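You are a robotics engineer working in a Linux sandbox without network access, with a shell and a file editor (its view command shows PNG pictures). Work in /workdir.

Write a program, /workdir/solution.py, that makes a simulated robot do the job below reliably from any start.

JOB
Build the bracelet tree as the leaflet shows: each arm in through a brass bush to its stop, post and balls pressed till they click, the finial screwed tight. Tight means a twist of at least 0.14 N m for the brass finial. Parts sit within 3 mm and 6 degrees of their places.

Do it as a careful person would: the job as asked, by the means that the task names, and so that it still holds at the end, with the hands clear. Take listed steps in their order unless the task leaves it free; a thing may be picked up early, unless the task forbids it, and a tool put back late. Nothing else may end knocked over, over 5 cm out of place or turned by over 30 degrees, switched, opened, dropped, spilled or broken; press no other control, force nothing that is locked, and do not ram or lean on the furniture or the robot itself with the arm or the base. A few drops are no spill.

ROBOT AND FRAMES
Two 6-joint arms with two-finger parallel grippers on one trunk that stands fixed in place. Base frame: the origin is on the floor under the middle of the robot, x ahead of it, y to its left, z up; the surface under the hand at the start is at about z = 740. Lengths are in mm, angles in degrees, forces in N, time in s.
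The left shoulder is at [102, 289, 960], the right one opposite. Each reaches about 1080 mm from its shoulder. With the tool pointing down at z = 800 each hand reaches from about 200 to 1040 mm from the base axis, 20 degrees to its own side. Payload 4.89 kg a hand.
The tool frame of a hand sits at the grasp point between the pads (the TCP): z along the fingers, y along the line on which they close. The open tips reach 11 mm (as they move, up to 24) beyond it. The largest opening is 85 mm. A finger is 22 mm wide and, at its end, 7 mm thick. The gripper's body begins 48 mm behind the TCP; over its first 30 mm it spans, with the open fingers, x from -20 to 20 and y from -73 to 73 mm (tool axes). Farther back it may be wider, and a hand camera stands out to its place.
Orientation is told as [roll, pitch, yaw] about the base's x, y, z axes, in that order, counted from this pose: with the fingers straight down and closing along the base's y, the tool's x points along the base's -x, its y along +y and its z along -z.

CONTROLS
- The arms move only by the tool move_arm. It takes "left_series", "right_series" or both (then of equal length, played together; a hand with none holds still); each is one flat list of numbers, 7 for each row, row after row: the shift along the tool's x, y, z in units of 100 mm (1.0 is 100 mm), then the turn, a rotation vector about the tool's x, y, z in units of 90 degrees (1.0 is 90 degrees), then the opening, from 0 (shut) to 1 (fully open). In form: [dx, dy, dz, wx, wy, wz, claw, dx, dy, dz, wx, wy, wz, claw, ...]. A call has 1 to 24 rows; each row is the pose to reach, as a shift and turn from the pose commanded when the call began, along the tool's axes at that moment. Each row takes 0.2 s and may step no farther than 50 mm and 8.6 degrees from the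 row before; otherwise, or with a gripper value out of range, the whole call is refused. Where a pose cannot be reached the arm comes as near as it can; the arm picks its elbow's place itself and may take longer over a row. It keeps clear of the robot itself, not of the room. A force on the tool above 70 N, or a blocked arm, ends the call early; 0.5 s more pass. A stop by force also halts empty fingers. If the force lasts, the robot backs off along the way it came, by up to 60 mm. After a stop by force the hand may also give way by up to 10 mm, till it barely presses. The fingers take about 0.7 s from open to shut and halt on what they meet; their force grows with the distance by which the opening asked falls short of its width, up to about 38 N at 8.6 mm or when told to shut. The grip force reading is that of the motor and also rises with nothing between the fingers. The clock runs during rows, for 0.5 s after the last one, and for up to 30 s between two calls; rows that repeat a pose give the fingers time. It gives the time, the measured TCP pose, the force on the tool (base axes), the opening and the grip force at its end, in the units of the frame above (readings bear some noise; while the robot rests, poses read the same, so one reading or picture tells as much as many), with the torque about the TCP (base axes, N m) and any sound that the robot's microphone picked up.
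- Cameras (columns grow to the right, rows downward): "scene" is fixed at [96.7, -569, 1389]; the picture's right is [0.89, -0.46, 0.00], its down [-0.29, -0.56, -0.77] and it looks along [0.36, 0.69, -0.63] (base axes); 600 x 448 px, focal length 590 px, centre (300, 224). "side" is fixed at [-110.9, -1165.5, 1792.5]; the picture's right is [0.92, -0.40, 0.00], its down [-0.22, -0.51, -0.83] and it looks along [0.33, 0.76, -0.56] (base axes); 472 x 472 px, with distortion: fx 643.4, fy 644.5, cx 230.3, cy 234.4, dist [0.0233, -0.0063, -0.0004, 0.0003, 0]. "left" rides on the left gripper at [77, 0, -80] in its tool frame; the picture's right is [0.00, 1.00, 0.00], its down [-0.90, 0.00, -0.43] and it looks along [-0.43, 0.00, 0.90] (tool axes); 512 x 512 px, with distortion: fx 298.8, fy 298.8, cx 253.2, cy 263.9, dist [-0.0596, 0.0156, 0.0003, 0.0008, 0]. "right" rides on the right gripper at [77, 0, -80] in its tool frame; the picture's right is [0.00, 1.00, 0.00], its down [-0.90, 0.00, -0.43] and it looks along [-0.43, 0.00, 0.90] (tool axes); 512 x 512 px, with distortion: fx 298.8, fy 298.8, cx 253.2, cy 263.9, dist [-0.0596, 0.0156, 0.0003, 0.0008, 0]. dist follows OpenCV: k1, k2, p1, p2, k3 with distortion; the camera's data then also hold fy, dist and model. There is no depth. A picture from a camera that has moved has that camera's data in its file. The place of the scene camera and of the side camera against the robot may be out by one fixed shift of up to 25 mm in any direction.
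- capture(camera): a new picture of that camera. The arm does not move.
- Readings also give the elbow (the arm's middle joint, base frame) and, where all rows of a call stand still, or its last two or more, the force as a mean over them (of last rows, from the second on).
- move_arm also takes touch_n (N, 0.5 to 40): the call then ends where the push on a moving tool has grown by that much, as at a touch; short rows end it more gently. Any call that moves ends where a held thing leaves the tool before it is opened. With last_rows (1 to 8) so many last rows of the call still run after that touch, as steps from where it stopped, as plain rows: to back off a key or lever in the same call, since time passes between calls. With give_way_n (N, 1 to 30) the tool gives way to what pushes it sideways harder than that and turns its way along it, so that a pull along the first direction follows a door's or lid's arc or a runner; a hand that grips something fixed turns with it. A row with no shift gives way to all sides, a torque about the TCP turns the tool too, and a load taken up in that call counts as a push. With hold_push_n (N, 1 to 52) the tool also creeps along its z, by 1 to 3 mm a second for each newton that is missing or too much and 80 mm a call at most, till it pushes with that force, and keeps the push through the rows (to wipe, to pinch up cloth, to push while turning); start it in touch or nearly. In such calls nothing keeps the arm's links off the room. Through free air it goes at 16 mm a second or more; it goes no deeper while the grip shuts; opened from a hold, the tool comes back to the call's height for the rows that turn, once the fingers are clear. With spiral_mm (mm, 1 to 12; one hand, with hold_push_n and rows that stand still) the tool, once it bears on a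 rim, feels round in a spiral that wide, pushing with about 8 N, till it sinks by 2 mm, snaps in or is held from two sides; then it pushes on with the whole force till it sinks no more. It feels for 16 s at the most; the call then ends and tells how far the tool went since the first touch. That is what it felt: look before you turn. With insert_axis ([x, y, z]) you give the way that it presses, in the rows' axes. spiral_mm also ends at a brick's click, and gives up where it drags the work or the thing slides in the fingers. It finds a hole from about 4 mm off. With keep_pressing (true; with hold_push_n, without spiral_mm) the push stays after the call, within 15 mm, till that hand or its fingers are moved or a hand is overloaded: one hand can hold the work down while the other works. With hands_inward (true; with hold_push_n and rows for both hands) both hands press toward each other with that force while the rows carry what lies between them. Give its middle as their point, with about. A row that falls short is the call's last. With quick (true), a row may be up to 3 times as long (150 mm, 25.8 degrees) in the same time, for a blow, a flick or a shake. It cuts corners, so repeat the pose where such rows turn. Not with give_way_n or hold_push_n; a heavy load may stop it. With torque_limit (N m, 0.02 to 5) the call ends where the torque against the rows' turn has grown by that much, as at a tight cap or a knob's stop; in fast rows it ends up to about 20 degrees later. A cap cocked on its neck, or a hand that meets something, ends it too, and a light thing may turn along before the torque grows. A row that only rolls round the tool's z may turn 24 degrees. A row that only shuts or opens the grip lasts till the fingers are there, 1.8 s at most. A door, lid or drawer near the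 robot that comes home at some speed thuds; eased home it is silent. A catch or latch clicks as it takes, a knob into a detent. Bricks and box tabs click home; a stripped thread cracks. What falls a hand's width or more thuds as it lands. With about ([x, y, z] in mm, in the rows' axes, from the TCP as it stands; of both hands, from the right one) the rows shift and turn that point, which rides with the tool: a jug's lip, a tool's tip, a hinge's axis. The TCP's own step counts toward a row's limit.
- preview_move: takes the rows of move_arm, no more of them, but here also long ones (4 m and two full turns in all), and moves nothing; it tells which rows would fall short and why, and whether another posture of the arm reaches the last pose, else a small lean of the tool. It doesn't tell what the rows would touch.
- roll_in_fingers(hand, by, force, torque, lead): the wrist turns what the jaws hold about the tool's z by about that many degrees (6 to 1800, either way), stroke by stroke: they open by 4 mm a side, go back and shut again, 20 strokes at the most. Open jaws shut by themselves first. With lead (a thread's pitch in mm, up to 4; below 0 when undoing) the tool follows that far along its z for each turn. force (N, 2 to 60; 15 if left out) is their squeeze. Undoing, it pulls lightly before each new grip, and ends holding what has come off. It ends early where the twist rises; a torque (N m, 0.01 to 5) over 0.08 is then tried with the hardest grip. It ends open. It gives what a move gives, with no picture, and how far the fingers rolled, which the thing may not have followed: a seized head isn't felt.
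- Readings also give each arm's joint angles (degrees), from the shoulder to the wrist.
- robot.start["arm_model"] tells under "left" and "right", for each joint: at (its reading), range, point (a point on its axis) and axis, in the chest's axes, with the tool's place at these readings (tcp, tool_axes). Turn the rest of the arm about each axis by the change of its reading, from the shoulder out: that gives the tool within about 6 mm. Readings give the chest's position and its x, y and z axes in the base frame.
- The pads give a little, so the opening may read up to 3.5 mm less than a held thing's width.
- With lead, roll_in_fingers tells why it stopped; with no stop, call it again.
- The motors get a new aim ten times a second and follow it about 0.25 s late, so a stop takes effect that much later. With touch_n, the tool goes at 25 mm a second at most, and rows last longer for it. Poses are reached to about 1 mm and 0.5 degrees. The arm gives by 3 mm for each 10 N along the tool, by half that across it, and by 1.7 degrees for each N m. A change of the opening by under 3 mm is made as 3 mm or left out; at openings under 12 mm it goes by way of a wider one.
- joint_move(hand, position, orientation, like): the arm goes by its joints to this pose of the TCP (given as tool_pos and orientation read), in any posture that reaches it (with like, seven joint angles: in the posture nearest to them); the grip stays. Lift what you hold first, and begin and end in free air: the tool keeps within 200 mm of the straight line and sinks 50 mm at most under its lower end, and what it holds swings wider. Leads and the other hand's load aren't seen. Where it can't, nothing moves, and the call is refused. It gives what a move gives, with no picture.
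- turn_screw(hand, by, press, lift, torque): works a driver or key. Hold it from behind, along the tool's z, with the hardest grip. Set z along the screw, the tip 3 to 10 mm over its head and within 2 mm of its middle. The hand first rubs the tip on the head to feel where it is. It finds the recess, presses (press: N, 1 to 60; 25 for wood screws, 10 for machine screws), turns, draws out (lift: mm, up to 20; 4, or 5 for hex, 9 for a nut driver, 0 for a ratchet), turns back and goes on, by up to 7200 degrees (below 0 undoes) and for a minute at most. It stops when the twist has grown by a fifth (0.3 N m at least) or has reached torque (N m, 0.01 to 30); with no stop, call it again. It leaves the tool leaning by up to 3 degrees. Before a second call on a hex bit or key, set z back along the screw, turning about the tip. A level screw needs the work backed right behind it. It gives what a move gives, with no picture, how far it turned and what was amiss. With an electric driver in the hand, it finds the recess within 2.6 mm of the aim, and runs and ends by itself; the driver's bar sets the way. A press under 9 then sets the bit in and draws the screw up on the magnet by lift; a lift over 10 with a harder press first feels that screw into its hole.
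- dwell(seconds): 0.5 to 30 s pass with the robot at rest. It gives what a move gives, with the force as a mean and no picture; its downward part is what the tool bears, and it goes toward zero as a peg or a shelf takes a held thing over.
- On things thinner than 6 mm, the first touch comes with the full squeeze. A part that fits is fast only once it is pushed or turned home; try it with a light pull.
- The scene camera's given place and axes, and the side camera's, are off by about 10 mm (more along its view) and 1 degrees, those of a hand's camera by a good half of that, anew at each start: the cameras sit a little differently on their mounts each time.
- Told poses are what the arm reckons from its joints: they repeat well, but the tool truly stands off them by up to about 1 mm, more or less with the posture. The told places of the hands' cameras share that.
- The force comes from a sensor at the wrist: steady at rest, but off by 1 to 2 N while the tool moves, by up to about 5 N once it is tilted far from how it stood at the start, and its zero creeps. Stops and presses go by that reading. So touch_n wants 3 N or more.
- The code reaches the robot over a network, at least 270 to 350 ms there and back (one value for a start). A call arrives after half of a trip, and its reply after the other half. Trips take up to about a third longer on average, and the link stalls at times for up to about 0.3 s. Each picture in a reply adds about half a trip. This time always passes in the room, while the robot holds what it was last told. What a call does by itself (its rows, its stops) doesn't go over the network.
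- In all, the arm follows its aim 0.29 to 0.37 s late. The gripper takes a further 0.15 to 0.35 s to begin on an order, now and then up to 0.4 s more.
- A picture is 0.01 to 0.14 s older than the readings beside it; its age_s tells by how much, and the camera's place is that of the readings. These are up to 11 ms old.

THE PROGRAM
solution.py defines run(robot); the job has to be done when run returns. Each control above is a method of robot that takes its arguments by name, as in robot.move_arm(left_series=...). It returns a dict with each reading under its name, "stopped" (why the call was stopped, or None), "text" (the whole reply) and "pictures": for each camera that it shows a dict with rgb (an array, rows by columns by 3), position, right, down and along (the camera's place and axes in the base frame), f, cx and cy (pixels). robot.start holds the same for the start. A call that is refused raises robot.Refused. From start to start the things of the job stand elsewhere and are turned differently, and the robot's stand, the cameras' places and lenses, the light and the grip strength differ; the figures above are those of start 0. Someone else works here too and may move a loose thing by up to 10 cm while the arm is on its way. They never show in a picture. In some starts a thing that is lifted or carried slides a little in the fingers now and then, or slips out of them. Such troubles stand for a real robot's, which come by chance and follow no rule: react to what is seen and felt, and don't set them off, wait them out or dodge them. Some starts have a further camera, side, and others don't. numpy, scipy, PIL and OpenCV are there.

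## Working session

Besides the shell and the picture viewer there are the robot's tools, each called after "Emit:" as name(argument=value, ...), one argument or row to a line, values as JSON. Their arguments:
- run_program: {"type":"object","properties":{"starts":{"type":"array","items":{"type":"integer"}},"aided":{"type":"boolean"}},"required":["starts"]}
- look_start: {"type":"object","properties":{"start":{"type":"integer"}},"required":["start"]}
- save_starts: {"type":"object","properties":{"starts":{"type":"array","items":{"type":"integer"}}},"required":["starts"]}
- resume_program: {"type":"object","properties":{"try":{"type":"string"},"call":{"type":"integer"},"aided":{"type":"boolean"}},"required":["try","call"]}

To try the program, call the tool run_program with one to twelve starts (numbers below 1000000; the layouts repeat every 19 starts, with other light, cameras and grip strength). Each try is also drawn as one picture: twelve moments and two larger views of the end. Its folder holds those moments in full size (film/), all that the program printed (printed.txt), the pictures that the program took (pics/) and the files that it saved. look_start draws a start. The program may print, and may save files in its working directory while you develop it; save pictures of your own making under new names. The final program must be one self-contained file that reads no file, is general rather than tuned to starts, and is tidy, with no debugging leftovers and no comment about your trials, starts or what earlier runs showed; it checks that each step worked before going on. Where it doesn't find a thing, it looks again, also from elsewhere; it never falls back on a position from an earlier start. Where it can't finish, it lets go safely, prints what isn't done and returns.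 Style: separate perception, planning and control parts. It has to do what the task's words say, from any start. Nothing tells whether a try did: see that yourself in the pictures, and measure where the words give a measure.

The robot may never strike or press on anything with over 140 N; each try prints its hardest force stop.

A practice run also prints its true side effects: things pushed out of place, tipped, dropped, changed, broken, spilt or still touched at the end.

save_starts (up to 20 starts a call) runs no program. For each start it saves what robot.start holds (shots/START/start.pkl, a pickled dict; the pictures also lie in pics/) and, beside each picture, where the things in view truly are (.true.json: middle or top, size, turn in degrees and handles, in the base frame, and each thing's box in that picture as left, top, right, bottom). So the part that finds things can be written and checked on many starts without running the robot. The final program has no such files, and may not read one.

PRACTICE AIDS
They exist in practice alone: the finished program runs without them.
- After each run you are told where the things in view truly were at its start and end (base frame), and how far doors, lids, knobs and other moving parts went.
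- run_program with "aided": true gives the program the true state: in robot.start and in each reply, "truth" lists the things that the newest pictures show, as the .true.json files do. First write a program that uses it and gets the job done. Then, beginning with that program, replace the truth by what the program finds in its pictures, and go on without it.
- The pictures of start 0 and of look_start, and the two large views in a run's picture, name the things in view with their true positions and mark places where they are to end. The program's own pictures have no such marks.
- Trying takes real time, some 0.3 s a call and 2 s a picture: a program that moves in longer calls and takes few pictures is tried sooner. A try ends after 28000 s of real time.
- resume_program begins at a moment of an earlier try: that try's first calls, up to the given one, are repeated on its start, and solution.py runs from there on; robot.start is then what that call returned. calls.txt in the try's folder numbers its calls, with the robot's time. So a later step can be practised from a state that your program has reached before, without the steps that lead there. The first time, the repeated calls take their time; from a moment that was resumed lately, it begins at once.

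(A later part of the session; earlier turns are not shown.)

```bash
cd /workdir; cat src/20_camera.py src/30_measure.py
```

```text
# ----------------------------------------------------------------------------------------------
# Perception: cameras and their calibration
# ----------------------------------------------------------------------------------------------

CAMERA_MOUNT = pose((77, 0, -80), np.column_stack([Y, (-0.9023, 0, -0.4312), (-0.4312, 0, 0.9023)]))


class Camera:
    """A hand's camera: its lens, how it truly sits on its mount, and its colour cast."""

    def __init__(self, picture):
        self.focal = np.array([picture["f"], picture.get("fy", picture["f"])])
        self.centre = np.array([picture["cx"], picture["cy"]])
        self.distortion = np.array(picture.get("dist", np.zeros(5)), float)
        self.size = np.array(picture["rgb"].shape[1::-1])
        self.correction = np.eye(4)
        self.cast = np.zeros(2)

    def pixels(self, local):
        """Pixels of points in the camera's frame; far off the picture for those not in view."""
        x, y = np.moveaxis(local[..., :2] / np.maximum(local[..., 2:], 1e-3), -1, 0)
        k1, k2, p1, p2, k3 = self.distortion
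        r2 = x * x + y * y
        gain = 1 + r2 * (k1 + r2 * (k2 + r2 * k3))
        bent = np.stack([x * gain + 2 * p1 * x * y + p2 * (r2 + 2 * x * x),
                         y * gain + 2 * p2 * x * y + p1 * (r2 + 2 * y * y)], -1)
        return np.where(r2[..., None] < 2.5, bent * self.focal + self.centre, -1e4)

    def directions(self, pixels):
        matrix = np.diag([*self.focal, 1.0])
        matrix[:2, 2] = self.centre
        flat = cv2.undistortPoints(np.array(pixels, float).reshape(-1, 1, 2), matrix,
                                   self.distortion).reshape(-1, 2)
        return unit(np.column_stack([flat, np.ones(len(flat))]))


def sample(image, pixels):
    """An image's values at rows and columns of pixels; zero outside it."""
    grid = pixels.astype(np.float32)
    return cv2.remap(image, grid[..., 0], grid[..., 1], cv2.INTER_LINEAR)


class View:
    """A camera at a pose, with what it saw there and the robot's solids that were in its way."""

    def __init__(self, camera, told, robot, rgb=None):
        self.camera, self.told, self.robot, self.rgb = camera, told, robot, rgb
        self.nudge = np.eye(4)
        if rgb is not None:
            self.image = cv2.GaussianBlur(rgb.astype(np.float32), (0, 0), 0.6)

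    @property
    def pose(self):
        return self.told @ self.camera.correction @ self.nudge

    def project(self, points):
        return self.camera.pixels(place(inverse(self.pose), points))

    def shows(self, pixels, border):
        return np.all((pixels > border) & (pixels < self.camera.size - 1 - border), -1)

    def tints(self, colours):
        """Redness, yellowness and brightness of colours, as logarithms, without the cast."""
        r, g, b = np.moveaxis(np.log(colours + 8), -1, 0)
        return r - g - self.camera.cast[0], g - b - self.camera.cast[1], (r + g + b) / 3

    def likeness(self, colour):
        """For each pixel, from 0 to 1, how well it fits a colour."""
        red, yellow, bright = self.tints(self.image)
        tests = {RED: [(red - 0.18) / 0.12, (red - yellow + 0.1) / 0.1],
                 BRASS: [(yellow - 0.34) / 0.14, (yellow - red - 0.15) / 0.12],
                 WHITE: [(red + 0.06) / 0.04, (0.12 - red) / 0.04, (0.22 - yellow) / 0.05,
                         (bright - 4.3) / 0.3],
                 GREEN: [(-0.04 - red) / 0.04, (red + 0.26) / 0.04, (yellow + 0.05) / 0.04,
                         (0.22 - yellow) / 0.04, (bright - 3.6) / 0.3]}[colour]
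        return np.clip(np.min(tests, 0), 0, 1).astype(np.float32)

    def open_pixels(self, screens):
        """For each pixel, whether it looks past the robot and past other solids."""
        ticks = [np.arange(4, size, 8) for size in self.camera.size]
        rays = self.camera.directions(np.stack(np.meshgrid(*ticks), -1)) @ self.pose[:3, :3].T
        ranges = (self.robot + screens).first_hit(self.pose[:3, 3], rays, 1.5)[0]
        clear = (ranges > (self.pose[2, 3] - TABLE) / np.maximum(-rays[:, 2], 1e-3) - 10)
        clear = ndimage.binary_erosion(clear.reshape(len(ticks[1]), -1), border_value=1)
        return cv2.resize(clear.astype(np.float32), tuple(self.camera.size))


def balance_colours(views):
    """Sets a camera's colour cast from the table top, the commonest greenish tint in its views."""
    red, yellow, bright = np.concatenate([v.tints(v.image[::8, ::8]) for v in views], 1)
    greenish = (np.abs(red + 0.12) < 0.09) & (np.abs(yellow - 0.06) < 0.13) & (bright > 4.3)
    if greenish.mean() > 0.05:
        views[0].camera.cast += np.median(red[greenish]) + 0.115, np.median(yellow[greenish]) - 0.06


def told_camera_pose(picture):
    return pose(picture["position"], axes(picture["along"], np.asarray(picture["right"], float)))


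class Matches:
    """Features that pairs of one camera's views have in common."""

    def __init__(self, views):
        sift = cv2.SIFT_create(contrastThreshold=0.015, enable_precise_upscale=True)
        found = [sift.detectAndCompute(cv2.cvtColor(v.rgb, cv2.COLOR_RGB2GRAY), None) for v in views]
        pairs, pixels = [], []
        for i, j in itertools.combinations(range(len(views)), 2):
            (points_i, codes_i), (points_j, codes_j) = found[i], found[j]
            if min(len(points_i), len(points_j)) < 2:
                continue
            for best, second in cv2.BFMatcher().knnMatch(codes_i, codes_j, k=2):
                a, b = points_i[best.queryIdx], points_j[best.trainIdx]
                if best.distance < 0.8 * second.distance and a.size < 12 < math.dist(a.pt, b.pt):
                    pairs.append((i, j))
                    pixels += [a.pt, b.pt]
        self.told = np.array([v.told for v in views])
        self.pairs = np.array(pairs, int).reshape(-1, 2)
        self.rays = views[0].camera.directions(pixels).reshape(-1, 2, 3) if pixels else None

    def meet(self, correction):
        """Where the two rays of each match meet, by how many pixels they miss, and the sine of
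        the angle between them."""
        frames = (self.told @ correction)[self.pairs]
        rays = np.einsum("nkij,nkj->nki", frames[..., :3, :3], self.rays)
        baseline = frames[:, 1, :3, 3] - frames[:, 0, :3, 3]
        sides = np.cross(baseline[:, None], rays)
        miss = 300 * (sides[:, 0] * rays[:, 1]).sum(1) / np.sqrt((sides ** 2).sum((1, 2)) + 1e-9)
        across = np.cross(rays[:, 0], rays[:, 1])
        depth = (sides[:, 1] * across).sum(1) / ((across ** 2).sum(1) + 1e-9)
        return frames[:, 0, :3, 3] + depth[:, None] * rays[:, 0], miss, norm(across) * (depth > 60)


def calibrate(views):
    """Finds how a camera sits on its mount. Returns the points that its views agree on."""
    matches = Matches(views)
    if matches.rays is None:
        return np.zeros((0, 3))
    _, miss, sine = matches.meet(np.eye(4))
    usable = (np.abs(miss) < 15) & (sine > 0.08)

    def residuals(x):
        return matches.meet(pose(x[:3], rotation(x[3:])))[1][usable]

    x = np.zeros(6)
    if usable.sum() > 100:
        for scale in (4, 1, 0.4):
            x = least_squares(residuals, x, loss="cauchy", f_scale=scale).x
    views[0].camera.correction = pose(x[:3], rotation(x[3:]))
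    points, miss, sine = matches.meet(views[0].camera.correction)
    return points[usable & (np.abs(miss) < 0.6) & (sine > 0.15)]


# ----------------------------------------------------------------------------------------------
# Perception: measuring a part by its edges
# ----------------------------------------------------------------------------------------------

EDGE_SPACING = 2.0
COLOUR_STEP = np.array([[1.3, -1.3, 0], [0, 1.3, -1.3], [0.25, 0.25, 0.25]]).T


def _segment(a, b):
    count = max(2, min(60, int(norm(b - a) / EDGE_SPACING)))
    shares = (np.arange(count)[:, None] + 0.5) / count
    return a + shares * (b - a), np.tile(unit(b - a), (count, 1))


def _circle(centre, matrix, radius):
    count = int(np.clip(2 * math.pi * radius / EDGE_SPACING, 14, 100))
    angles = np.arange(count)[:, None] * 2 * math.pi / count
    u, v = matrix[:, 0], matrix[:, 1]
    return (centre + radius * (u * np.cos(angles) + v * np.sin(angles)),
            v * np.cos(angles) - u * np.sin(angles))


def _curves(half, mask, eye):
    """The curves that may bound one solid for an eye in its frame, as points and tangents."""
    radius, flat = half[0], half[2] < 0.2
    if mask[2]:
        share = (radius / norm(eye)) ** 2
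        matrix = axes(eye, np.eye(3)[np.abs(eye).argmin()])
        return [_circle(eye * share, matrix, radius * math.sqrt(1 - share))]
    if mask[0]:
        curves = [_circle(Z * z, np.eye(3), radius) for z in ([0] if flat else [-half[2], half[2]])]
        if not flat and norm(eye[:2]) > radius:
            swing = math.degrees(math.acos(radius / norm(eye[:2])))
            for side in (-swing, swing):
                rim = radius * heading(azimuth_of(eye) + side)
                curves.append(_segment(rim - Z * half[2], rim + Z * half[2]))
        return curves
    curves = []
    for axis, (i, j) in enumerate([(1, 2), (0, 2), (0, 1)]):
        for a, b in itertools.product((-1, 1), repeat=2):
            if (a * eye[i] > half[i]) != (b * eye[j] > half[j]) and not (flat and axis == 2):
                middle = np.zeros(3)
                middle[[i, j]] = a * half[i], b * half[j]
                way = np.eye(3)[axis] * half[axis]
                curves.append(_segment(middle - way, middle + way))
    return curves


class Edges:
    """Samples of a part's edges that a view can see against another colour."""

    def __init__(self, shape, at, view, others):
        eye = view.pose[:3, 3]
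        solids = shape.solids.at(at)
        drawn = solids + shape.marks.at(at)
        rows = []
        for index, frame in enumerate(drawn.frames):
            local_eye = place(inverse(frame), eye)
            if index >= len(solids) and abs(unit(local_eye)[2]) < 0.3:
                continue
            for points, tangents in _curves(drawn.half[index], drawn.round_axes[index], local_eye):
                rows.append(np.column_stack([place(frame, points), tangents @ frame[:3, :3].T,
                                             np.full(len(points), index)]))
        rows = np.concatenate(rows)
        rows = rows[view.shows(view.project(rows[:, :3]), 6)]
        points, tangents, index = rows[:, :3], rows[:, 3:6], rows[:, 6].astype(int)
        ranges, rays = norm(points - eye), unit(points - eye)
        outward = np.cross(rays, tangents)
        sideways = norm(outward)
        outward = unit(outward)
        outward *= np.sign(((points - drawn.frames[index, :3, 3]) * outward).sum(1))[:, None]
        scene = solids + others
        clear = (sideways > 0.3) & (scene.first_hit(eye, rays, -0.4)[0] > ranges - 0.5)
        clear &= view.robot.first_hit(eye, rays, 1.5)[0] > ranges
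        beside, behind = scene.first_hit(eye, unit(rays + 0.006 * outward))
        keep = clear & (behind != drawn.colour[index]) & (beside > ranges - 25)
        self.points, self.index, self.behind = points[keep], index[keep], behind[keep]
        self.colour = drawn.colour[self.index]
        self.pixels = view.project(self.points)
        along = unit(view.project(self.points + 0.1 * tangents[keep]) - self.pixels)
        self.normals = along[:, ::-1] * (1, -1)
        away = view.project(self.points + 0.1 * outward[keep]) - self.pixels
        self.normals *= np.sign((away * self.normals).sum(1))[:, None]
        self.gradient = np.stack([((view.project(self.points + 0.1 * axis) - self.pixels)
                                   * self.normals).sum(1) * 10 for axis in np.eye(3)], 1)

    def jacobian(self, pivot):
        """Pixels along each normal for a shift (mm) and turn (degrees) in the pivot's frame."""
        gradient = self.gradient @ pivot[:3, :3]
        lever = place(inverse(pivot), self.points)
        return np.column_stack([gradient, np.radians(np.cross(lever, gradient))])

    def nearness(self, pivot, focus):
        return 1 / (1 + (norm(self.points - pivot[:3, 3]) / focus) ** 2)

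    def search(self, view, span):
        """Offsets and strengths of the steps of the right kind along each sample's normal."""
        offsets = np.arange(-span - 2.5, span + 2.6, 0.5)
        lines = self.pixels[:, None] + offsets[:, None] * self.normals[:, None]
        along = self.normals[:, None, ::-1] * (1, -1)
        colours = sum(sample(view.image, lines + k * along) for k in (-1, 0, 1)) / 3
        slope = norm((colours[:, 6:-2] - colours[:, 2:-6]) @ COLOUR_STEP)
        before, here, after = slope[:, :-2], slope[:, 1:-1], slope[:, 2:]
        peak = (here >= before) & (here > after)
        exact = offsets[5:-5] + 0.25 * (after - before) / np.maximum(2 * here - before - after, 1e-6)
        inner, outer = view.tints(colours[:, 1:-9]), view.tints(colours[:, 9:-1])
        red, yellow, bright = (a - b for a, b in zip(inner, outer))
        contrast = here / (colours[:, 5:-5].mean(-1) + 25)
        kind = self.colour[:, None]
        fitting = np.select(
            [kind == RED, kind == BRASS, kind == DARK, kind == PALE],
            [np.minimum(red / 0.25, inner[0] / 0.25), np.minimum(yellow / 0.3, inner[1] / 0.4),
             -bright / 0.4, np.where(self.behind[:, None] == RED, -red, red + yellow) / 0.25],
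            (0.4 - np.hypot(inner[0], inner[1])) / 0.12)
        return exact, peak * np.clip(fitting, 0, 1) * np.clip(contrast / 0.2, 0, 1)


class Fit:
    """A measured pose, with the share of the expected edges that were found where it puts them."""

    def __init__(self, at, support, count):
        self.pose, self.support, self.count = at, support, count

    @property
    def good(self):
        return self.support > 0.55 and self.count >= 14


def _pick(offsets, strengths, expected, spread):
    """For each sample the likeliest step near where it is expected, and its weight."""
    likely = strengths * np.exp(-0.5 * ((offsets - expected[:, None]) / spread) ** 2)
    best = np.arange(len(likely)), likely.argmax(1)
    return offsets[best], likely[best]


class Subject:
    """Something to measure: a shape near a pose, among other solids.

    doubt: how far the pose may be off along and about the shape's own axes, at the pivot.
    focus: the distance from the pivot within which edges count most."""

    def __init__(self, shape, at, doubt, others, pivot=None, focus=1000.0):
        self.shape, self.pose, self.others, self.focus = shape, at, others, focus
        self.hinge = pose(shape.middle if pivot is None else pivot)
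        self.prior = np.diag(1.5 / np.square(np.maximum(doubt, 0.01)))

    def measure(self, views, span=10):
        """Fits the pose to the edges in some views, searching so many pixels around."""
        at, total = self.pose, np.zeros(6)
        for reach, focus in ((span, 1000), (min(span, 4), 2 * self.focus), (2, self.focus)):
            pivot = at @ self.hinge
            found = [(e, v) for v in views for e in [Edges(self.shape, at, v, self.others)]
                     if len(e.points)]
            if not found:
                return Fit(self.pose, 0.0, 0)
            jacobian = np.concatenate([e.jacobian(pivot) for e, _ in found])
            nearness = np.concatenate([e.nearness(pivot, focus) for e, _ in found])
            offsets, strengths = map(np.concatenate, zip(*(e.search(v, reach) for e, v in found)))
            step = np.zeros(6)
            for spread in np.geomspace(reach * 0.6, max(0.6, reach * 0.15), 10):
                seen, weights = _pick(offsets, strengths, jacobian @ step, spread)
                weighted = jacobian.T * weights * nearness / max(1.0, spread / 2)
                step = np.linalg.solve(weighted @ jacobian + self.prior,
                                       weighted @ seen - self.prior @ total)
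            total += step
            at = pivot @ pose(step[:3], rotation(step[3:])) @ inverse(self.hinge)
        weights = _pick(offsets, strengths, jacobian @ step, 1.2)[1]
        return Fit(at, float(np.mean(weights > 0.3)), len(weights))

    def best_fit(self, views):
        """A near search, and a wide one if that isn't well supported."""
        fit = self.measure(views)
        return fit if fit.support > 0.8 else max(fit, self.measure(views, 26), key=lambda f: f.support)

    def align(self, view, at):
        """Shifts a view a little so that the shape at that pose appears exactly where it should."""
        exact = Subject(self.shape, at, [1, 1, 1, 0, 0, 0], self.others, self.hinge[:3, 3], self.focus)
        fit = exact.measure([view], 3)
        if fit.good:
            view.nudge = view.nudge @ pose((at[:3, 3] - fit.pose[:3, 3]) @ view.pose[:3, :3])

    def information(self, view):
        """What a view would tell of the pose: the inverse of its covariance at the pivot."""
        edges, pivot = Edges(self.shape, self.pose, view, self.others), self.pose @ self.hinge
        jacobian, nearness = edges.jacobian(pivot), edges.nearness(pivot, self.focus)
        return (jacobian.T * nearness) @ jacobian / (1 + nearness.sum() / 40)
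```

```bash
cd /workdir; cat src/40_finding.py; cat src/60_control.py
```

```text
# ----------------------------------------------------------------------------------------------
# Perception: the room and the loose parts
# ----------------------------------------------------------------------------------------------

LEAFLET_WIDTH, LEAFLET_TOP = 420.0, TABLE + 268


def find_leaflet(points):
    """The frame of the leaning sheet that holds most of the points: origin at its middle, x along
    it, z out of its front. None if there is no such sheet."""
    points = points[(points[:, 2] > TABLE + 25) & (points[:, 2] < LEAFLET_TOP)]
    if len(points) < 30:
        return None
    random, best = np.random.default_rng(0), np.zeros(len(points), bool)
    for a, b, c in points[random.integers(len(points), size=(400, 3))]:
        normal = unit(np.cross(b - a, c - a))
        near = (np.abs((points - a) @ normal) < 6) & (norm(points - a) < LEAFLET_WIDTH)
        if 0.15 < abs(normal[2]) < 0.85 and near.sum() > best.sum():
            best = near
    if best.sum() < 30:
        return None
    middle = points[best].mean(0)
    normal = np.linalg.svd(points[best] - middle, full_matrices=False)[2][2]
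    normal *= np.sign(normal[2])
    frame = pose(middle, axes(normal, np.cross(Z, normal)))
    across = np.percentile(place(inverse(frame), points[best])[:, 0], (0.5, 99.5)).mean()
    return frame @ pose((across, ((TABLE + LEAFLET_TOP) / 2 - middle[2]) / frame[2, 1], 0))


def leaflet_solids(leaflet):
    """The sheet and the prop behind it."""
    length, width = (LEAFLET_TOP - TABLE) / leaflet[2, 1], LEAFLET_WIDTH + 40
    top = place(leaflet, (0, length / 2, 0))
    prop = box((-25, 0, (TABLE - top[2]) / 2), (50, width, top[2] - TABLE))
    return (box((0, 0, -10), (width, length, 20)).at(leaflet)
            + prop.at(upright(top, azimuth_of(leaflet[:3, 2]))))


def level_grid(low, high, step, height):
    xs, ys = (np.arange(a, b, step) for a, b in zip(low, high))
    return np.stack(np.meshgrid(xs, ys, [height], indexing="ij"), -1)[:, :, 0]


class Room:
    """The table top's extent, and what stands on it, from where the views see the bare table."""

    CELL, TALLEST = 20, 280

    def __init__(self, views):
        self.views = views
        self.bare = [cv2.erode(v.likeness(GREEN), np.ones((3, 3))) * v.open_pixels(Solids())
                     for v in views]
        grid = level_grid((100, -1100), (1300, 1300), 5, TABLE)
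        seen = grid[ndimage.binary_opening(self._free(grid), iterations=3)][:, :2]
        if len(seen) < 2000:
            raise Setback("the table isn't seen")
        self.low, self.high = np.percentile(seen, (0.1, 99.9), axis=0)

    def _free(self, grid):
        return np.any([sample(bare, view.project(grid)) > 0.5
                       for view, bare in zip(self.views, self.bare)], 0)

    def walls(self):
        """Whatever lies beyond the table's far edge and ends counts as a wall."""
        (_, right), (far, left) = self.low, self.high
        return (box((far + 205, 0, 1000), (400, 4000, 2000))
                + box((0, left + 205, 1000), (4000, 400, 2000))
                + box((0, right - 205, 1000), (4000, 400, 2000)))

    def clutter(self, known):
        """Blocks over the places, away from the known solids, where something may stand."""
        ground = level_grid(self.low + 30, self.high - 20, self.CELL, TABLE)
        heights = np.full(ground.shape[:2], self.TALLEST)
        for height in (220, 160, 110, 60, 30, 0):
            heights[self._free(ground + Z * height)] = height
        for height in range(20, self.TALLEST, 40):
            gaps = known.distance(ground.reshape(-1, 3) + Z * height).min(0)
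            heights[gaps.reshape(heights.shape) < (60 if height == 20 else 35)] = 0
        heights = ndimage.maximum_filter(heights, 2, origin=-1)[::2, ::2]
        blocks = []
        for row, points in zip(heights, ground[::2, ::2] + self.CELL / 2 * (X + Y)):
            for height, run in itertools.groupby(zip(row, points), key=lambda cell: cell[0]):
                run = np.array([point for _, point in run])
                if height > 30:
                    size = (2 * self.CELL, 2 * self.CELL * len(run), height)
                    blocks.append(box(run.mean(0) + Z * height / 2, size))
        return union(blocks)


def lying(height):
    return pose(Z * (TABLE + height), axes(X, Y))


class Resting:
    """How a shape rests on the table: its pose at no yaw, the yaw after which its outline repeats,
    the poses that share that outline, and how far a first guess may be off."""

    def __init__(self, at, period, variants, doubt):
        self.pose, self.period, self.variants, self.doubt = at, period, variants, doubt


def _turns(*angles):
    return [upright((0, 0, 0), angle) for angle in angles]


def _both_ways(variants, length):
    return variants + [pose(Z * length, rotation(180 * Y)) @ variant for variant in variants]


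RESTING = {
    FOOT: Resting(pose(Z * (TABLE + FOOT_HEIGHT)), 1, _turns(*range(0, 90, 15)), [6, 6, 1, 0, 0, 8]),
    POST: Resting(lying(POST_SIDE / 2) @ pose(-Z * POST_HEIGHT / 2), 180,
                  _both_ways(_turns(0, 90, 180, 270), POST_HEIGHT), [4, 4, 6, 2, 2, 0]),
    COLLAR: Resting(pose(Z * TABLE), 90, _turns(0), [5, 5, 1, 0, 0, 5]),
    ARM: Resting(lying(22) @ pose(Z * 6), 180, _both_ways(_turns(0), -12), [4, 6, 6, 1.5, 2, 0]),
    BALL: Resting(pose(Z * (TABLE + 16), rotation(180 * Y)), 1, _turns(0), [5, 5, 3, 0, 0, 0]),
    FINIAL: Resting(pose(Z * (TABLE + 8)), 1, _turns(0), [5, 5, 3, 0, 0, 0]),
}


class Finder:
    """Looks for loose parts in an area of the table."""

    STEP = 2.5

    def __init__(self, views, low, high, screens):
        self.views, self.low, self.high = views, low, high
        self.open = [view.open_pixels(screens) for view in views]

    def _weights(self, points):
        """For each view, how well it sees the points: steeply, from near and unhindered."""
        weights = []
        for view, clear in zip(self.views, self.open):
            way = view.pose[:3, 3] - points
            steep = way[..., 2] / norm(way)
            weights.append(sample(clear, view.project(points)) * steep ** 8 * (400 / norm(way)) ** 2)
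        return np.array(weights)

    def _outline(self, solids, height):
        """A filter that answers to the solids' outline from above."""
        reach = self.STEP * math.ceil((norm(solids.frames[:, :2, 3]) + norm(solids.half)).max()
                                      / self.STEP + 4)
        grid = level_grid((-reach,) * 2, (reach + 1,) * 2, self.STEP, height)
        colours = solids.first_hit(Z * 1e5, unit(grid.reshape(-1, 3) - Z * 1e5))[1]
        colours = colours.reshape(grid.shape[:2])
        inside = colours == solids.colour[0]
        around = ndimage.binary_dilation(inside, iterations=3) & (colours == OTHER)
        return inside / inside.sum() - 1.5 * around / around.sum()

    def find(self, shape, count, others):
        """Fits for up to so many parts of a shape, away from the other solids."""
        resting = RESTING[shape]
        solids = shape.solids.at(resting.pose)
        height = place(resting.pose, shape.middle)[2] + (10 if shape is FOOT else 4)
        grid = level_grid(self.low, self.high, self.STEP, height)
        weights = self._weights(grid) + 1e-6
        plan = sum(w * sample(v.likeness(solids.colour[0]), v.project(grid))
                   for v, w in zip(self.views, weights)) / weights.sum(0)
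        yaws = np.arange(0, resting.period, 5)
        scores = np.array([cv2.filter2D(plan, -1, self._outline(solids.at(upright((0, 0, 0), yaw)),
                                                                height)) for yaw in yaws])
        score, fits = scores.max(0), []
        while len(fits) < count and score.max() > 0.25:
            cell = np.unravel_index(score.argmax(), score.shape)
            guess = upright(grid[cell] * (1, 1, 0), yaws[scores[:, *cell].argmax()]) @ resting.pose
            score[shape.solids.at(guess).distance(grid.reshape(-1, 3)).min(0).reshape(score.shape) < 14] = 0
            if len(others) and others.distance(grid[cell][None]).min() < 8:
                continue
            views = [self.views[i] for i in np.argsort(-weights[:, *cell])[:4]]
            fit = max((Subject(shape, guess @ variant, resting.doubt, others).measure(views)
                       for variant in resting.variants), key=lambda fit: fit.support)
            if fit.good:
                fits.append(fit)
                others += shape.solids.at(fit.pose)
        return fits


# ----------------------------------------------------------------------------------------------
# Control
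# ----------------------------------------------------------------------------------------------

FULL_OPENING = 85.0


class Link:
    """Passes calls to the robot and hands each reply to both hands."""

    def __init__(self, robot):
        self.robot, self.clicks = robot, 0
        self.hands = [Hand(name, self, robot.start) for name in HANDS]

    def call(self, control, **arguments):
        try:
            reply = getattr(self.robot, control)(**arguments)
        except self.robot.Refused as refusal:
            raise Setback(f"the robot refused a call ({refusal})") from refusal
        self.clicks += any(word in str(reply.get("heard", "")) for word in ("snap", "click"))
        for hand in self.hands:
            hand.read(reply)
        return reply

    def move(self, ways, **options):
        """Plays equally long lists of tool poses for one or both hands. False if it ended early."""
        reply = self.call("move_arm", **{f"{hand.name}_series": hand.rows(poses)
                                         for hand, poses in ways.items()}, **options)
        for hand, poses in ways.items():
            hand.aim = hand.pose if reply["stopped"] else poses[-1]
        for hand in self.hands:
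            hand.check_load()
        return not reply["stopped"]


class Hand(Limb):
    """One arm with its gripper and camera.

    aim: the pose that it was last told. way_out: poses that lead out of a tight place."""

    def __init__(self, name, link, start):
        super().__init__(name, np.add(start["chest position"], start["arm_model"][name]["point"][0]))
        self.link, self.camera = link, Camera(start["pictures"][name])
        self.force, self.way_out = np.zeros(3), []
        self.read(start)
        self.aim, self.claw = self.pose, min(self.opening / FULL_OPENING, 1.0)

    def read(self, reply):
        if f"{self.name}_tool_pos" in reply:
            turned = Rotation.from_euler("xyz", reply[f"{self.name}_orientation"], degrees=True)
            self.pose = pose(reply[f"{self.name}_tool_pos"], turned.as_matrix() @ leaning(0, 0))
            self.joints = np.delete(reply[f"{self.name}_joint angles"], 2)
            self.opening = float(np.clip(reply[f"{self.name}_opening"], 0, FULL_OPENING))
            self.force = np.array(reply[f"{self.name}_ft_force"], float)

    def rows(self, poses):
        steps = inverse(self.aim) @ np.array(poses)
        return np.column_stack([steps[:, :3, 3] / 100, rotation_vector(steps[:, :3, :3]) / 90,
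                                np.full(len(steps), self.claw)]).ravel().tolist()

    def follow(self, poses, **options):
        """Moves through tool poses. False if the move ended early."""
        while poses:
            count = next((i for i, p in enumerate(poses[:24]) if separation(self.aim, p)[1] > 110), 24)
            if not self.link.move({self: poses[:count]}, **options):
                return False
            poses = poses[count:]
        return True

    def glide(self, goal, step=25.0, turn=6.0, **options):
        return self.follow(line(self.aim, goal, step, turn) + [goal], **options)

    def shift(self, way, step=25.0, **options):
        return self.glide(shifted(self.aim, way), step, **options)

    def rest(self):
        """Stands still for a moment. Returns the mean force."""
        self.follow([self.aim] * 3)
        return self.force

    def settle(self, goal):
        """Goes to a near pose in free air and corrects by the readings till it is there."""
        self.glide(goal, 10)
        for _ in range(5):
            distance, angle = separation(self.pose, goal)
            if distance < 0.3 and angle < 0.25:
                return
            if distance > 5:
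                break
            self.follow([self.aim @ blend(np.eye(4), inverse(self.pose) @ goal, 0.8)] * 2)
        if separation(self.pose, goal)[0] > 1.2:
            raise Setback(f"the {self.name} hand doesn't come to its pose")

    def feed(self, way, distance, step, limit):
        """Advances in short steps, kept on its line by the readings, till the push has grown by
        the limit or something clicks. Returns the growth of the push."""
        unloaded, start, clicks, push = self.rest(), self.position, self.link.clicks, 0.0
        count = math.ceil(distance / step)
        for _ in range(count):
            drift = self.position - start
            drift = (drift - way * (drift @ way)) * (norm(self.force - unloaded) < 1.5)
            self.follow([shifted(self.aim, way * distance / count - 0.6 * drift)] * 3)
            push = (unloaded - self.force) @ way
            if push > limit or self.link.clicks > clicks:
                break
        return push

    def ease_off(self):
        """Stops pressing on what it touches."""
        self.glide(self.pose, 4)

    def set_opening(self, opening):
        if abs(opening - self.claw * FULL_OPENING) > 2:
            self.claw = opening / FULL_OPENING
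            self.follow([self.aim] * 3)

    def clamp(self, width):
        self.set_opening(0)
        if abs(self.opening - width) > 3.5:
            self.rest()
        if abs(self.opening - width) > 3.5:
            raise Setback(f"the {self.name} hand shut on {self.opening:.0f} mm instead of {width:.0f}")

    def hold(self, part):
        self.clamp(part.shape.width)
        part.attach(self)
        self.load = part

    def let_go(self, carrier=None):
        part, self.load = self.load, None
        part.attach(carrier)
        self.set_opening(OPENING[part.shape])

    def check_load(self):
        if self.load and self.opening < self.load.shape.width - 6:
            part, self.load = self.load, None
            part.attach(None)
            part.pose = shifted(part.pose, Z * (TABLE - part.position[2]))
            part.astray = True
            raise Setback(f"the {part.shape.name} slipped out of the {self.name} hand")

    def withdraw(self):
        while self.way_out:
            self.glide(self.way_out.pop(0), 15)

    def look(self):
        picture = self.link.call("capture", camera=self.name)["pictures"][self.name]
        robot = union(hand.solids for hand in self.link.hands)
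        return View(self.camera, told_camera_pose(picture), robot, picture["rgb"])


class Motion:
    """Planned moves through free air."""

    def __init__(self, world):
        self.world = world

    def travel(self, hand, goal):
        hand.withdraw()
        for _ in range(3):
            poses = self.world.planner(hand).path(hand.joints, goal)
            if poses is None and not self.is_parked(self.world.other(hand)):
                self.park(self.world.other(hand))
                continue
            if poses is None:
                raise Setback(f"no free way for the {hand.name} hand")
            hand.follow(line(hand.aim, poses[0], 40)[:-1] + poses)
            distance, angle = separation(hand.pose, goal)
            if distance < 3 and angle < 1.5:
                return
            hand.aim = hand.pose
        raise Setback(f"the {hand.name} hand fell short")

    def _parking_pose(self, hand):
        side, world = hand.kinematics.side, self.world
        planner = Planner(hand.kinematics, gripper_solids(85), world.obstacles([hand.load]))
        return first_within_reach(planner, (pose((x, side * y, 1170), leaning(0, 0)) for x, y in (
            (330, 560), (330, 480), (340, 400), (360, 330), (380, 260))))

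    def is_parked(self, hand):
        return separation(hand.pose, self._parking_pose(hand))[0] < 10

    def park(self, hand):
        if not self.is_parked(hand):
            hand.withdraw()
            poses = self.world.planner(hand).path(hand.joints, self._parking_pose(hand))
            if poses is None:
                raise Setback(f"no free way for the {hand.name} hand to stand aside")
            hand.follow(line(hand.aim, poses[0], 40)[:-1] + poses)


def press_together(holder, presser, way, limit):
    """One hand pushes along the way while the other keeps its place against it, till something
    clicks or the push has grown by the limit. True at a click."""
    link, start, unloaded = holder.link, holder.position, presser.rest()
    clicks, push = link.clicks, 0.0
    for _ in range(24):
        lag = (holder.position - start) @ way + (1.1 if push > 2 else 0)
        link.move({holder: [shifted(holder.aim, -lag * way)] * 3,
                   presser: [shifted(presser.aim, 1.1 * way)] * 3})
        push = (unloaded - presser.force) @ way
        if link.clicks > clicks or push > limit:
            break
    link.move({hand: line(hand.aim, hand.pose, 1e3) * 3 for hand in (holder, presser)})
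    return link.clicks > clicks
```

```bash
cd /workdir; cat src/50_planning.py
```

```text
# ----------------------------------------------------------------------------------------------
# Planning: clearance and paths
# ----------------------------------------------------------------------------------------------

STAND = (box((10, 0, 397), (320, 1120, 800)) + rod((-60, 0, 790), (-60, 0, 1750), 60))
HOME_JOINTS = np.array([0, 0, 110, 110, 90, 0])
TABLE_TOP = box((1000, 0, TABLE - 200), (2000, 4000, 400))


def _link_spheres():
    """Spheres that fill an arm's links: weights of the skeleton's points, and radii."""
    weights, radii = [], []
    for first, count, radius in ((1, 6, 56), (2, 2, 72), (3, 8, 48), (4, 4, 54), (5, 4, 54)):
        for share in np.linspace(0, 1, count):
            weights.append((1 - share) * np.eye(7)[first] + share * np.eye(7)[first + 1])
            radii.append(radius)
    return np.array(weights), np.array(radii)


def _segment_distance(points, a, b):
    way = (b - a)[:, None]
    offsets = points - a[:, None]
    share = np.clip((offsets * way).sum(-1) / (way * way).sum(-1), 0, 1)
    return norm(offsets - share[..., None] * way)


class Planner:
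    """Clearance and paths of one arm among obstacles, given what is fixed to its tool."""

    LINK_WEIGHTS, LINK_RADII = _link_spheres()
    LEVERS = np.radians([750, 750, 600, 380, 300, 160])
    GROUP, FAR, SELF_MARGIN = 8, 45.0, 22.0

    def __init__(self, kinematics, carried, obstacles):
        self.kinematics, self.obstacles = kinematics, obstacles
        spheres = carried.spheres()
        self.spheres = np.pad(spheres, ((0, -len(spheres) % self.GROUP), (0, 0)), "edge")
        self.radii = np.concatenate([self.LINK_RADII, self.spheres[:, 3]])

    def clearance(self, joints):
        """The least gap (mm) for each row of joint angles; FAR at the most."""
        tools, skeleton = self.kinematics.forward(joints)
        hand = self.spheres[:, :3] @ tools[:, :3, :3].transpose(0, 2, 1) + tools[:, None, :3, 3]
        points = np.concatenate([self.LINK_WEIGHTS @ skeleton, hand], 1)
        groups = points.reshape(len(points), -1, self.GROUP, 3)
        radii = self.radii.reshape(-1, self.GROUP)
        centres = groups.mean(2)
        bounds = (norm(groups - centres[:, :, None]) + radii).max(2)
        rough = self.obstacles.distance(centres.reshape(-1, 3)).reshape(-1, *bounds.shape) - bounds
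        solid, row, group = np.nonzero(rough < self.FAR)
        gaps = np.full(len(points), self.FAR)
        fine = self.obstacles[solid].distance(groups[row, group]) - radii[group]
        np.minimum.at(gaps, row, fine.min(1))
        return np.where(self._own_gap(hand, skeleton) < self.SELF_MARGIN, -self.FAR, gaps)

    def _own_gap(self, hand, skeleton):
        shoulder = skeleton[:, 0]
        links = [(shoulder - 165 * Z, shoulder + 30 * Z, 72), (shoulder, skeleton[:, 1], 70),
                 (skeleton[:, 1], skeleton[:, 2], 52), (skeleton[:, 3], skeleton[:, 4], 42)]
        return np.min([(_segment_distance(hand, a, b) - self.spheres[:, 3]).min(1) - radius
                       for a, b, radius in links], 0)

    def ease(self, tools, tight=()):
        """How easily the arm takes all these tool poses: the least gap in mm, or less near a
        joint's limit. Below zero where it can't. Tight poses are meant to be near the table."""
        joints = []
        for tool in [*tools, *tight]:
            joints.append(self.kinematics.inverse(tool))
            if not self.kinematics.allows(joints[-1]):
                return -math.inf
        spare = np.minimum(joints - self.kinematics.LOW, self.kinematics.HIGH - joints).min()
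        gaps = self.clearance(np.array(joints))
        gaps[len(tools):] *= 8
        return min(gaps.min(), 12 + spare)

    def length(self, a, b):
        return norm((b - a) * self.LEVERS)

    def _reach(self, a, b, margin):
        """The last free joint angles on the way from a to b; b itself if all are free."""
        steps = np.linspace(a, b, 2 + int(self.length(a, b) / 12))
        for first in range(1, len(steps), 16):
            blocked = np.flatnonzero(self.clearance(steps[first:first + 16]) < margin)
            if len(blocked):
                return steps[max(first + blocked[0] - 2, 0)]
        return b

    def _connect(self, start, goal, margin, random):
        trees = [[[start]], [[goal]]]
        for attempt in range(240):
            aim = start + random.random() * (goal - start) - np.array([0, 8, 8, 0, 0, 0])
            aim += random.normal(size=6) * (10 + attempt / 6) * np.array([1, 0.6, 0.7, 1, 1, 1.5])
            aim = np.clip(aim, self.kinematics.LOW, self.kinematics.HIGH)
            branches = []
            for tree in trees[::1 if attempt % 2 else -1]:
                nearest = min(tree, key=lambda branch: self.length(branch[-1], aim))
                aim = self._reach(nearest[-1], aim, margin)
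                branches.append(nearest + [aim])
                tree.append(branches[-1])
            if branches[0][-1] is branches[1][-1]:
                joined = branches[0] + branches[1][-2::-1]
                return joined if joined[0] is start else joined[::-1]
        return None

    def _shortened(self, corners, margin):
        corners = [q for a, b in zip(corners, corners[1:])
                   for q in np.linspace(a, b, 3, endpoint=False)] + corners[-1:]
        kept, index = corners[:1], 0
        while index < len(corners) - 1:
            index = next((i for i in range(len(corners) - 1, index + 1, -1)
                          if self._reach(kept[-1], corners[i], margin) is corners[i]), index + 1)
            kept.append(corners[index])
        return kept

    def path(self, start, tool):
        """Tool poses from the start's joint angles to a tool pose, or None if no way is found."""
        goal = self.kinematics.inverse(tool)
        if not self.kinematics.allows(goal):
            return None
        ends = self.clearance(np.array([start, goal]))
        for wanted in (26, 13):
            margin = min(wanted, *(ends - 1.5))
            if margin < -5:
                break
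            if self._reach(start, goal, margin) is goal:
                return self._poses([start, goal])
            corners = self._connect(start, goal, margin, np.random.default_rng(wanted))
            if corners:
                corners = self._shortened(self._shortened(corners, margin)[::-1], margin)
                return self._poses(corners[::-1])
        return None

    def _poses(self, corners):
        poses = []
        for a, b in zip(corners, corners[1:]):
            for count in itertools.count(1 + int(self.length(a, b) / 80)):
                leg = self.kinematics.forward(np.linspace(a, b, count + 1))[0]
                shift = norm(np.diff(leg[:, :3, 3], axis=0)).max()
                turn = norm(rotation_vector(leg[:-1, :3, :3].transpose(0, 2, 1) @ leg[1:, :3, :3]))
                if shift < 36 and turn.max() < 6.5:
                    break
            poses += [*leg[1:], leg[-1]]
        return poses


class World:
    """The room, the parts and both arms, as far as they are known."""

    def __init__(self, limbs):
        self.limbs, self.parts = limbs, []
        self.room, self.litter_height = Solids(), 35.0

    def other(self, limb):
        return next(other for other in self.limbs if other is not limb)

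    def loose(self, shape):
        return [part for part in self.parts if part.shape is shape and part.carrier is None]

    def part_solids(self, without=()):
        return union(part.solids for part in self.parts if part not in without)

    def obstacles(self, without=(), low=False):
        """The room and the parts. Unless the move is a low one, what litters the table too."""
        litter = Solids() if low else TABLE_TOP.at(pose((260, 0, self.litter_height)))
        return STAND + TABLE_TOP + litter + self.room + self.part_solids(without)

    def planner(self, limb):
        """For a free move of an arm as it is now."""
        carried = gripper_solids(round(limb.opening))
        if limb.load:
            carried += limb.load.shape.solids.at(limb.load.offset)
        obstacles = self.obstacles([limb.load]) + self.other(limb).solids
        return Planner(limb.kinematics, carried, obstacles)

    def close_planner(self, limb, opening, without):
        """For a gripper's work at some parts, with the other arm out of the way."""
        return Planner(limb.kinematics, gripper_solids(opening), self.obstacles(without, low=True))

    def subject(self, part, doubt, pivot=None, focus=1000.0):
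        return Subject(part.shape, part.pose, doubt, self.part_solids([part]), pivot, focus)


# ----------------------------------------------------------------------------------------------
# Planning: where to look from
# ----------------------------------------------------------------------------------------------


def looking(target, distance, azimuth, elevation, roll=0.0):
    """The tool pose whose camera looks at the target along the azimuth, down by the elevation."""
    along = heading(azimuth) * math.cos(math.radians(elevation)) - Z * math.sin(math.radians(elevation))
    matrix = axes(along, heading(azimuth + 90)) @ rotation(Z * roll)
    return pose(target - distance * along, matrix) @ inverse(CAMERA_MOUNT)


def first_within_reach(planner, tools, margin=22):
    return next((tool for tool in tools if planner.ease([tool]) > margin), None)


def in_travel_order(planner, joints, tools):
    left, ordered = [(planner.kinematics.inverse(tool), tool) for tool in tools], []
    while left:
        joints, tool = left.pop(np.argmin([planner.length(joints, q) for q, _ in left]))
        ordered.append(tool)
    return ordered


def survey_poses(planner, limb):
    """High views that cover the table on an arm's side and in the middle."""
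    side, tools = limb.kinematics.side, []
    for x, y, azimuth, elevation in ((430, 620, 80, 54), (640, 660, 55, 47), (700, 440, 22, 55),
                                     (420, 280, -15, 85), (400, 0, 10, 85), (700, 0, -25, 58),
                                     (700, 220, 0, 58)):
        target = np.array([x, side * y, TABLE])
        tools.append(first_within_reach(planner, (
            looking(target, distance, side * (azimuth - swing), elevation - drop)
            for drop in (0, 10) for swing in (0, 25, -25) for distance in (490, 540, 590))))
    return [tool for tool in tools if tool is not None]


def calibration_poses(planner, limb, leaflet, count=6):
    """Close views of the leaflet that differ as much as can be in direction and roll."""
    facing = azimuth_of(-leaflet[:3, 2])
    options = [first_within_reach(planner, (
        looking(leaflet[:3, 3], distance, facing + swing, elevation, roll)
        for distance in (300, 360, 420, 480, 540)))
        for swing in (0, -16, 16, -32, 32) for elevation in (50, 35, 62) for roll in (0, -65, 65)]
    options = [tool for tool in options if tool is not None]
    chosen = options[:1]
    while len(chosen) < min(count, len(options)):
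        chosen.append(max(options, key=lambda tool: min(
            angle_between(tool[:3, 2], other[:3, 2]) + 0.3 * separation(tool, other)[1]
            for other in chosen)))
    return in_travel_order(planner, limb.joints, chosen)


def overhead_poses(planner, centre):
    """Views that cover the table around a point."""
    tools = [first_within_reach(planner, (
        looking(np.array([*centre[:2], TABLE]), distance, azimuth + swing, elevation)
        for distance in (400, 470, 540) for elevation in elevations for swing in (0, 25, -25)))
        for azimuth, elevations in ((0, (85, 75, 65)), (55, (65, 55, 45)), (-55, (65, 55, 45)))]
    return [tool for tool in tools if tool is not None]


def poses_around(planner, target, distances=(185, 250)):
    tools = [first_within_reach(planner, (looking(target, distance, azimuth, elevation, roll)
                                          for roll in (0, 45, -45, 90, -90)))
             for distance in distances for azimuth in range(-160, 161, 20)
             for elevation in (14, 34, 56)]
    return [tool for tool in tools if tool is not None]


def poses_beside(planner, tool):
    """A tool pose shifted aside, up and back, but not turned."""
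    side, back = tool[:3, 1], np.cross(Z, tool[:3, 1])
    tools = [shifted(tool, aside * side + up * Z + behind * back)
             for aside in (-90, -65, -45, 45, 65, 90) for up in (0, 25, 50) for behind in (0, 25)]
    return [tool for tool in tools if planner.ease([tool]) > 12]


def telling_pair(hand, other, tools, subjects, known, random):
    """The two tool poses whose views, with the known ones, tell most about the subjects."""
    gripper, rest = gripper_solids(round(hand.opening)), other.solids
    views = [View(hand.camera, tool @ CAMERA_MOUNT, gripper.at(tool) + rest) for tool in tools]
    first, second = np.triu_indices(len(tools), 1)
    cost = np.zeros(len(first))
    for subject in subjects:
        gains = np.array([subject.information(view) for view in views])
        gains *= random.uniform(0.6, 1, (len(tools), 1, 1))
        base = subject.prior + sum(0.5 * subject.information(view) for view in known)
        spread = np.linalg.inv(base + gains[first] + gains[second])
        cost += np.einsum("nii,i->n", spread, [1, 1, 1, 0.3, 0.3, 0.1])
    return [tools[first[cost.argmin()]], tools[second[cost.argmin()]]]


# ----------------------------------------------------------------------------------------------
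# Planning: grasps, seats and the tree's bearing
# ----------------------------------------------------------------------------------------------

OPENING = {POST: 58, COLLAR: 66, ARM: 29, BALL: 42, FINIAL: 47}
HOVER = 75.0
ARM_GRIP, ARM_DEPTH = -33.7, 55.0
BALL_IN_TOOL = np.array([-5.7, 0, 18.7])
FINIAL_GRIP = 25.5


def backed(tool, distance):
    return tool @ pose(-distance * Z)


def grasps(part):
    """Tool poses that grasp a loose part so that it can go to its seat."""
    at, shape = part.pose, part.shape
    along = azimuth_of(at[:3, 2])
    if shape is POST:
        x, y, _ = place(at, 103 * Z)
        return [pose((x, y, TABLE + height), leaning(along, -lean))
                for lean, height in ((45, 27), (35, 28), (25, 28.5), (15, 28))]
    if shape is COLLAR:
        return [pose(part.position + 25.5 * Z - 7 * heading(azimuth), leaning(azimuth, 45))
                for azimuth in azimuth_of(at[:3, 0]) + np.arange(0, 360, 90)]
    if shape is ARM:
        x, y, z = place(at, ARM_GRIP * Z)
        return [pose((x, y, max(z + 14, TABLE + 26)), leaning(along, 0))]
    if shape is BALL:
        return [pose(part.position, leaning(azimuth, -45)) @ pose(-BALL_IN_TOOL)
                for azimuth in range(-180, 180, 15)]
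    return [pose(part.position + FINIAL_GRIP * Z, leaning(azimuth, 0))
            for azimuth in range(-90, 91, 15)]


def nearest_seat(seat, part):
    """The seat, turned about its z to where the part fits with the least turn."""
    turn = azimuth_of(seat[:3, :3].T @ part.pose[:3, 0])
    period = part.shape.period
    return seat @ upright((0, 0, 0), turn - wrap(turn, period) if period else turn)


def seat_ease(planner, hold, seat, rise):
    """How easily a part, held so, comes down onto a seat from that high and is left there."""
    tools = [shifted(seat, Z * height) @ inverse(hold) for height in (rise, rise / 2, 0)]
    return planner.ease(tools + [backed(tools[-1], 70)])


def choose_grasp(world, limbs, part, seats=(), rise=0.0, target=None):
    """The arm and the grasp that take a part most easily, and then bring it to one of the seats."""
    options = []
    for limb in limbs:
        picker = world.close_planner(limb, OPENING[part.shape], [part])
        placer = world.close_planner(limb, OPENING[part.shape], [part, target])
        for index, tool in enumerate(grasps(part)):
            ease = picker.ease([shifted(tool, Z * height) for height in (HOVER, 30)], [tool])
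            ease = min(ease, max((seat_ease(placer, inverse(tool) @ part.pose, seat, rise)
                                  for seat in seats), default=ease))
            if ease > 2:
                effort = picker.length(HOME_JOINTS, limb.kinematics.inverse(tool))
                options.append((min(ease, 25) - effort / 150, limb, index))
    if not options:
        raise Setback(f"the {part.shape.name} can't be grasped where it lies")
    return max(options, key=lambda option: option[0])[1:]


def hole_seat(hole):
    """An arm's pose at its stop, in the post's frame."""
    normal, height = hole
    return pose(Z * height, axes(-normal, Z))


def inserting(seat, depth):
    """The tool pose that holds an arm with its pin that deep in the post."""
    point = place(seat, Z * (ARM_GRIP - PIN_TIP - POST_SIDE / 2 + depth))
    return pose(point + 14 * Z, leaning(azimuth_of(seat[:3, 2]), 0))


def pushing(knob, way):
    """The tool pose whose shut fingers touch a knob from behind."""
    return pose(knob, leaning(azimuth_of(way), 28)) @ pose((11 + KNOB_RADIUS, 0, -15))


def clamping(knob, way):
    return pose(knob, leaning(azimuth_of(way), 50)) @ pose(-12 * Z)


def pressing(seat):
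    """The tool pose that holds a ball at its place on an arm."""
    return (pose(place(seat, Z * PIN_TIP), leaning(azimuth_of(-seat[:3, 2]), 45))
            @ pose(-BALL_IN_TOOL))


def choose_bearing(world, tree, holes, knob_hand, ball_hand=None):
    """The turn of the tree after which the hands work best at these holes; 0 if none is needed."""
    post, side = tree[0], knob_hand.kinematics.side
    planners = [world.close_planner(limb, 42, tree) for limb in (knob_hand, ball_hand) if limb]

    def ease(turn):
        tools = [[], []]
        for hole in holes:
            seat = post.pose @ upright((0, 0, 0), turn) @ hole_seat(hole)
            knob, way = place(seat, KNOB * Z), seat[:3, 2]
            tools[0] += [pushing(knob - out * way, way) for out in (0, 60)]
            if ball_hand:
                tools[0] += [backed(clamping(knob, way), back) for back in (0, 65)]
                tools[1] += [shifted(pressing(seat), out * way + up * Z)
                             for out, up in ((0, 0), (50, 0), (50, 30))]
            else:
                tools[0] += [inserting(seat, depth) for depth in (-50, ARM_DEPTH)]
        return min(planner.ease(poses) for planner, poses in zip(planners, tools))

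    facing = azimuth_of(post.pose[:3, :3] @ holes[0][0])
    if 55 < side * facing < 115 and ease(0) > 20:
        return 0.0
    options = [(min(ease(wrap(side * azimuth - facing)), 30) - abs(azimuth - 85) / 8, azimuth)
               for azimuth in range(25, 156, 6)]
    turn = wrap(side * max(options)[1] - facing)
    if ease(turn) < 5:
        raise Setback("the hands can't reach the tree from any side")
    return turn


def choose_turning_grasp(world, tree, turn):
    """The arm and the side of the post's top from which the tree is turned most easily."""
    options = []
    for limb in world.limbs:
        planner = world.close_planner(limb, 52, tree)
        for side, lean in itertools.product((0, 180), (0, 12)):
            tools = [turning(tree[0].pose @ upright((0, 0, 0), angle), side, lean)
                     for angle in np.linspace(0, turn, 5)]
            ease = planner.ease(tools + [shifted(tool, Z * HOVER) for tool in tools[::4]])
            rolls = [limb.kinematics.inverse(tool)[5] for tool in tools] if ease > 5 else [0, 360]
            if np.abs(np.diff(rolls)).max() < 90:
                options.append((min(ease, 30) - lean - np.abs(rolls).max() / 20, limb, side, lean))
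    if not options:
        raise Setback("no hand can turn the tree")
    return max(options, key=lambda option: option[0])[1:]


def turning(post, side, lean):
    return pose(place(post, Z * (POST_HEIGHT + 2)), leaning(azimuth_of(post[:3, 0]) + side, lean))
```

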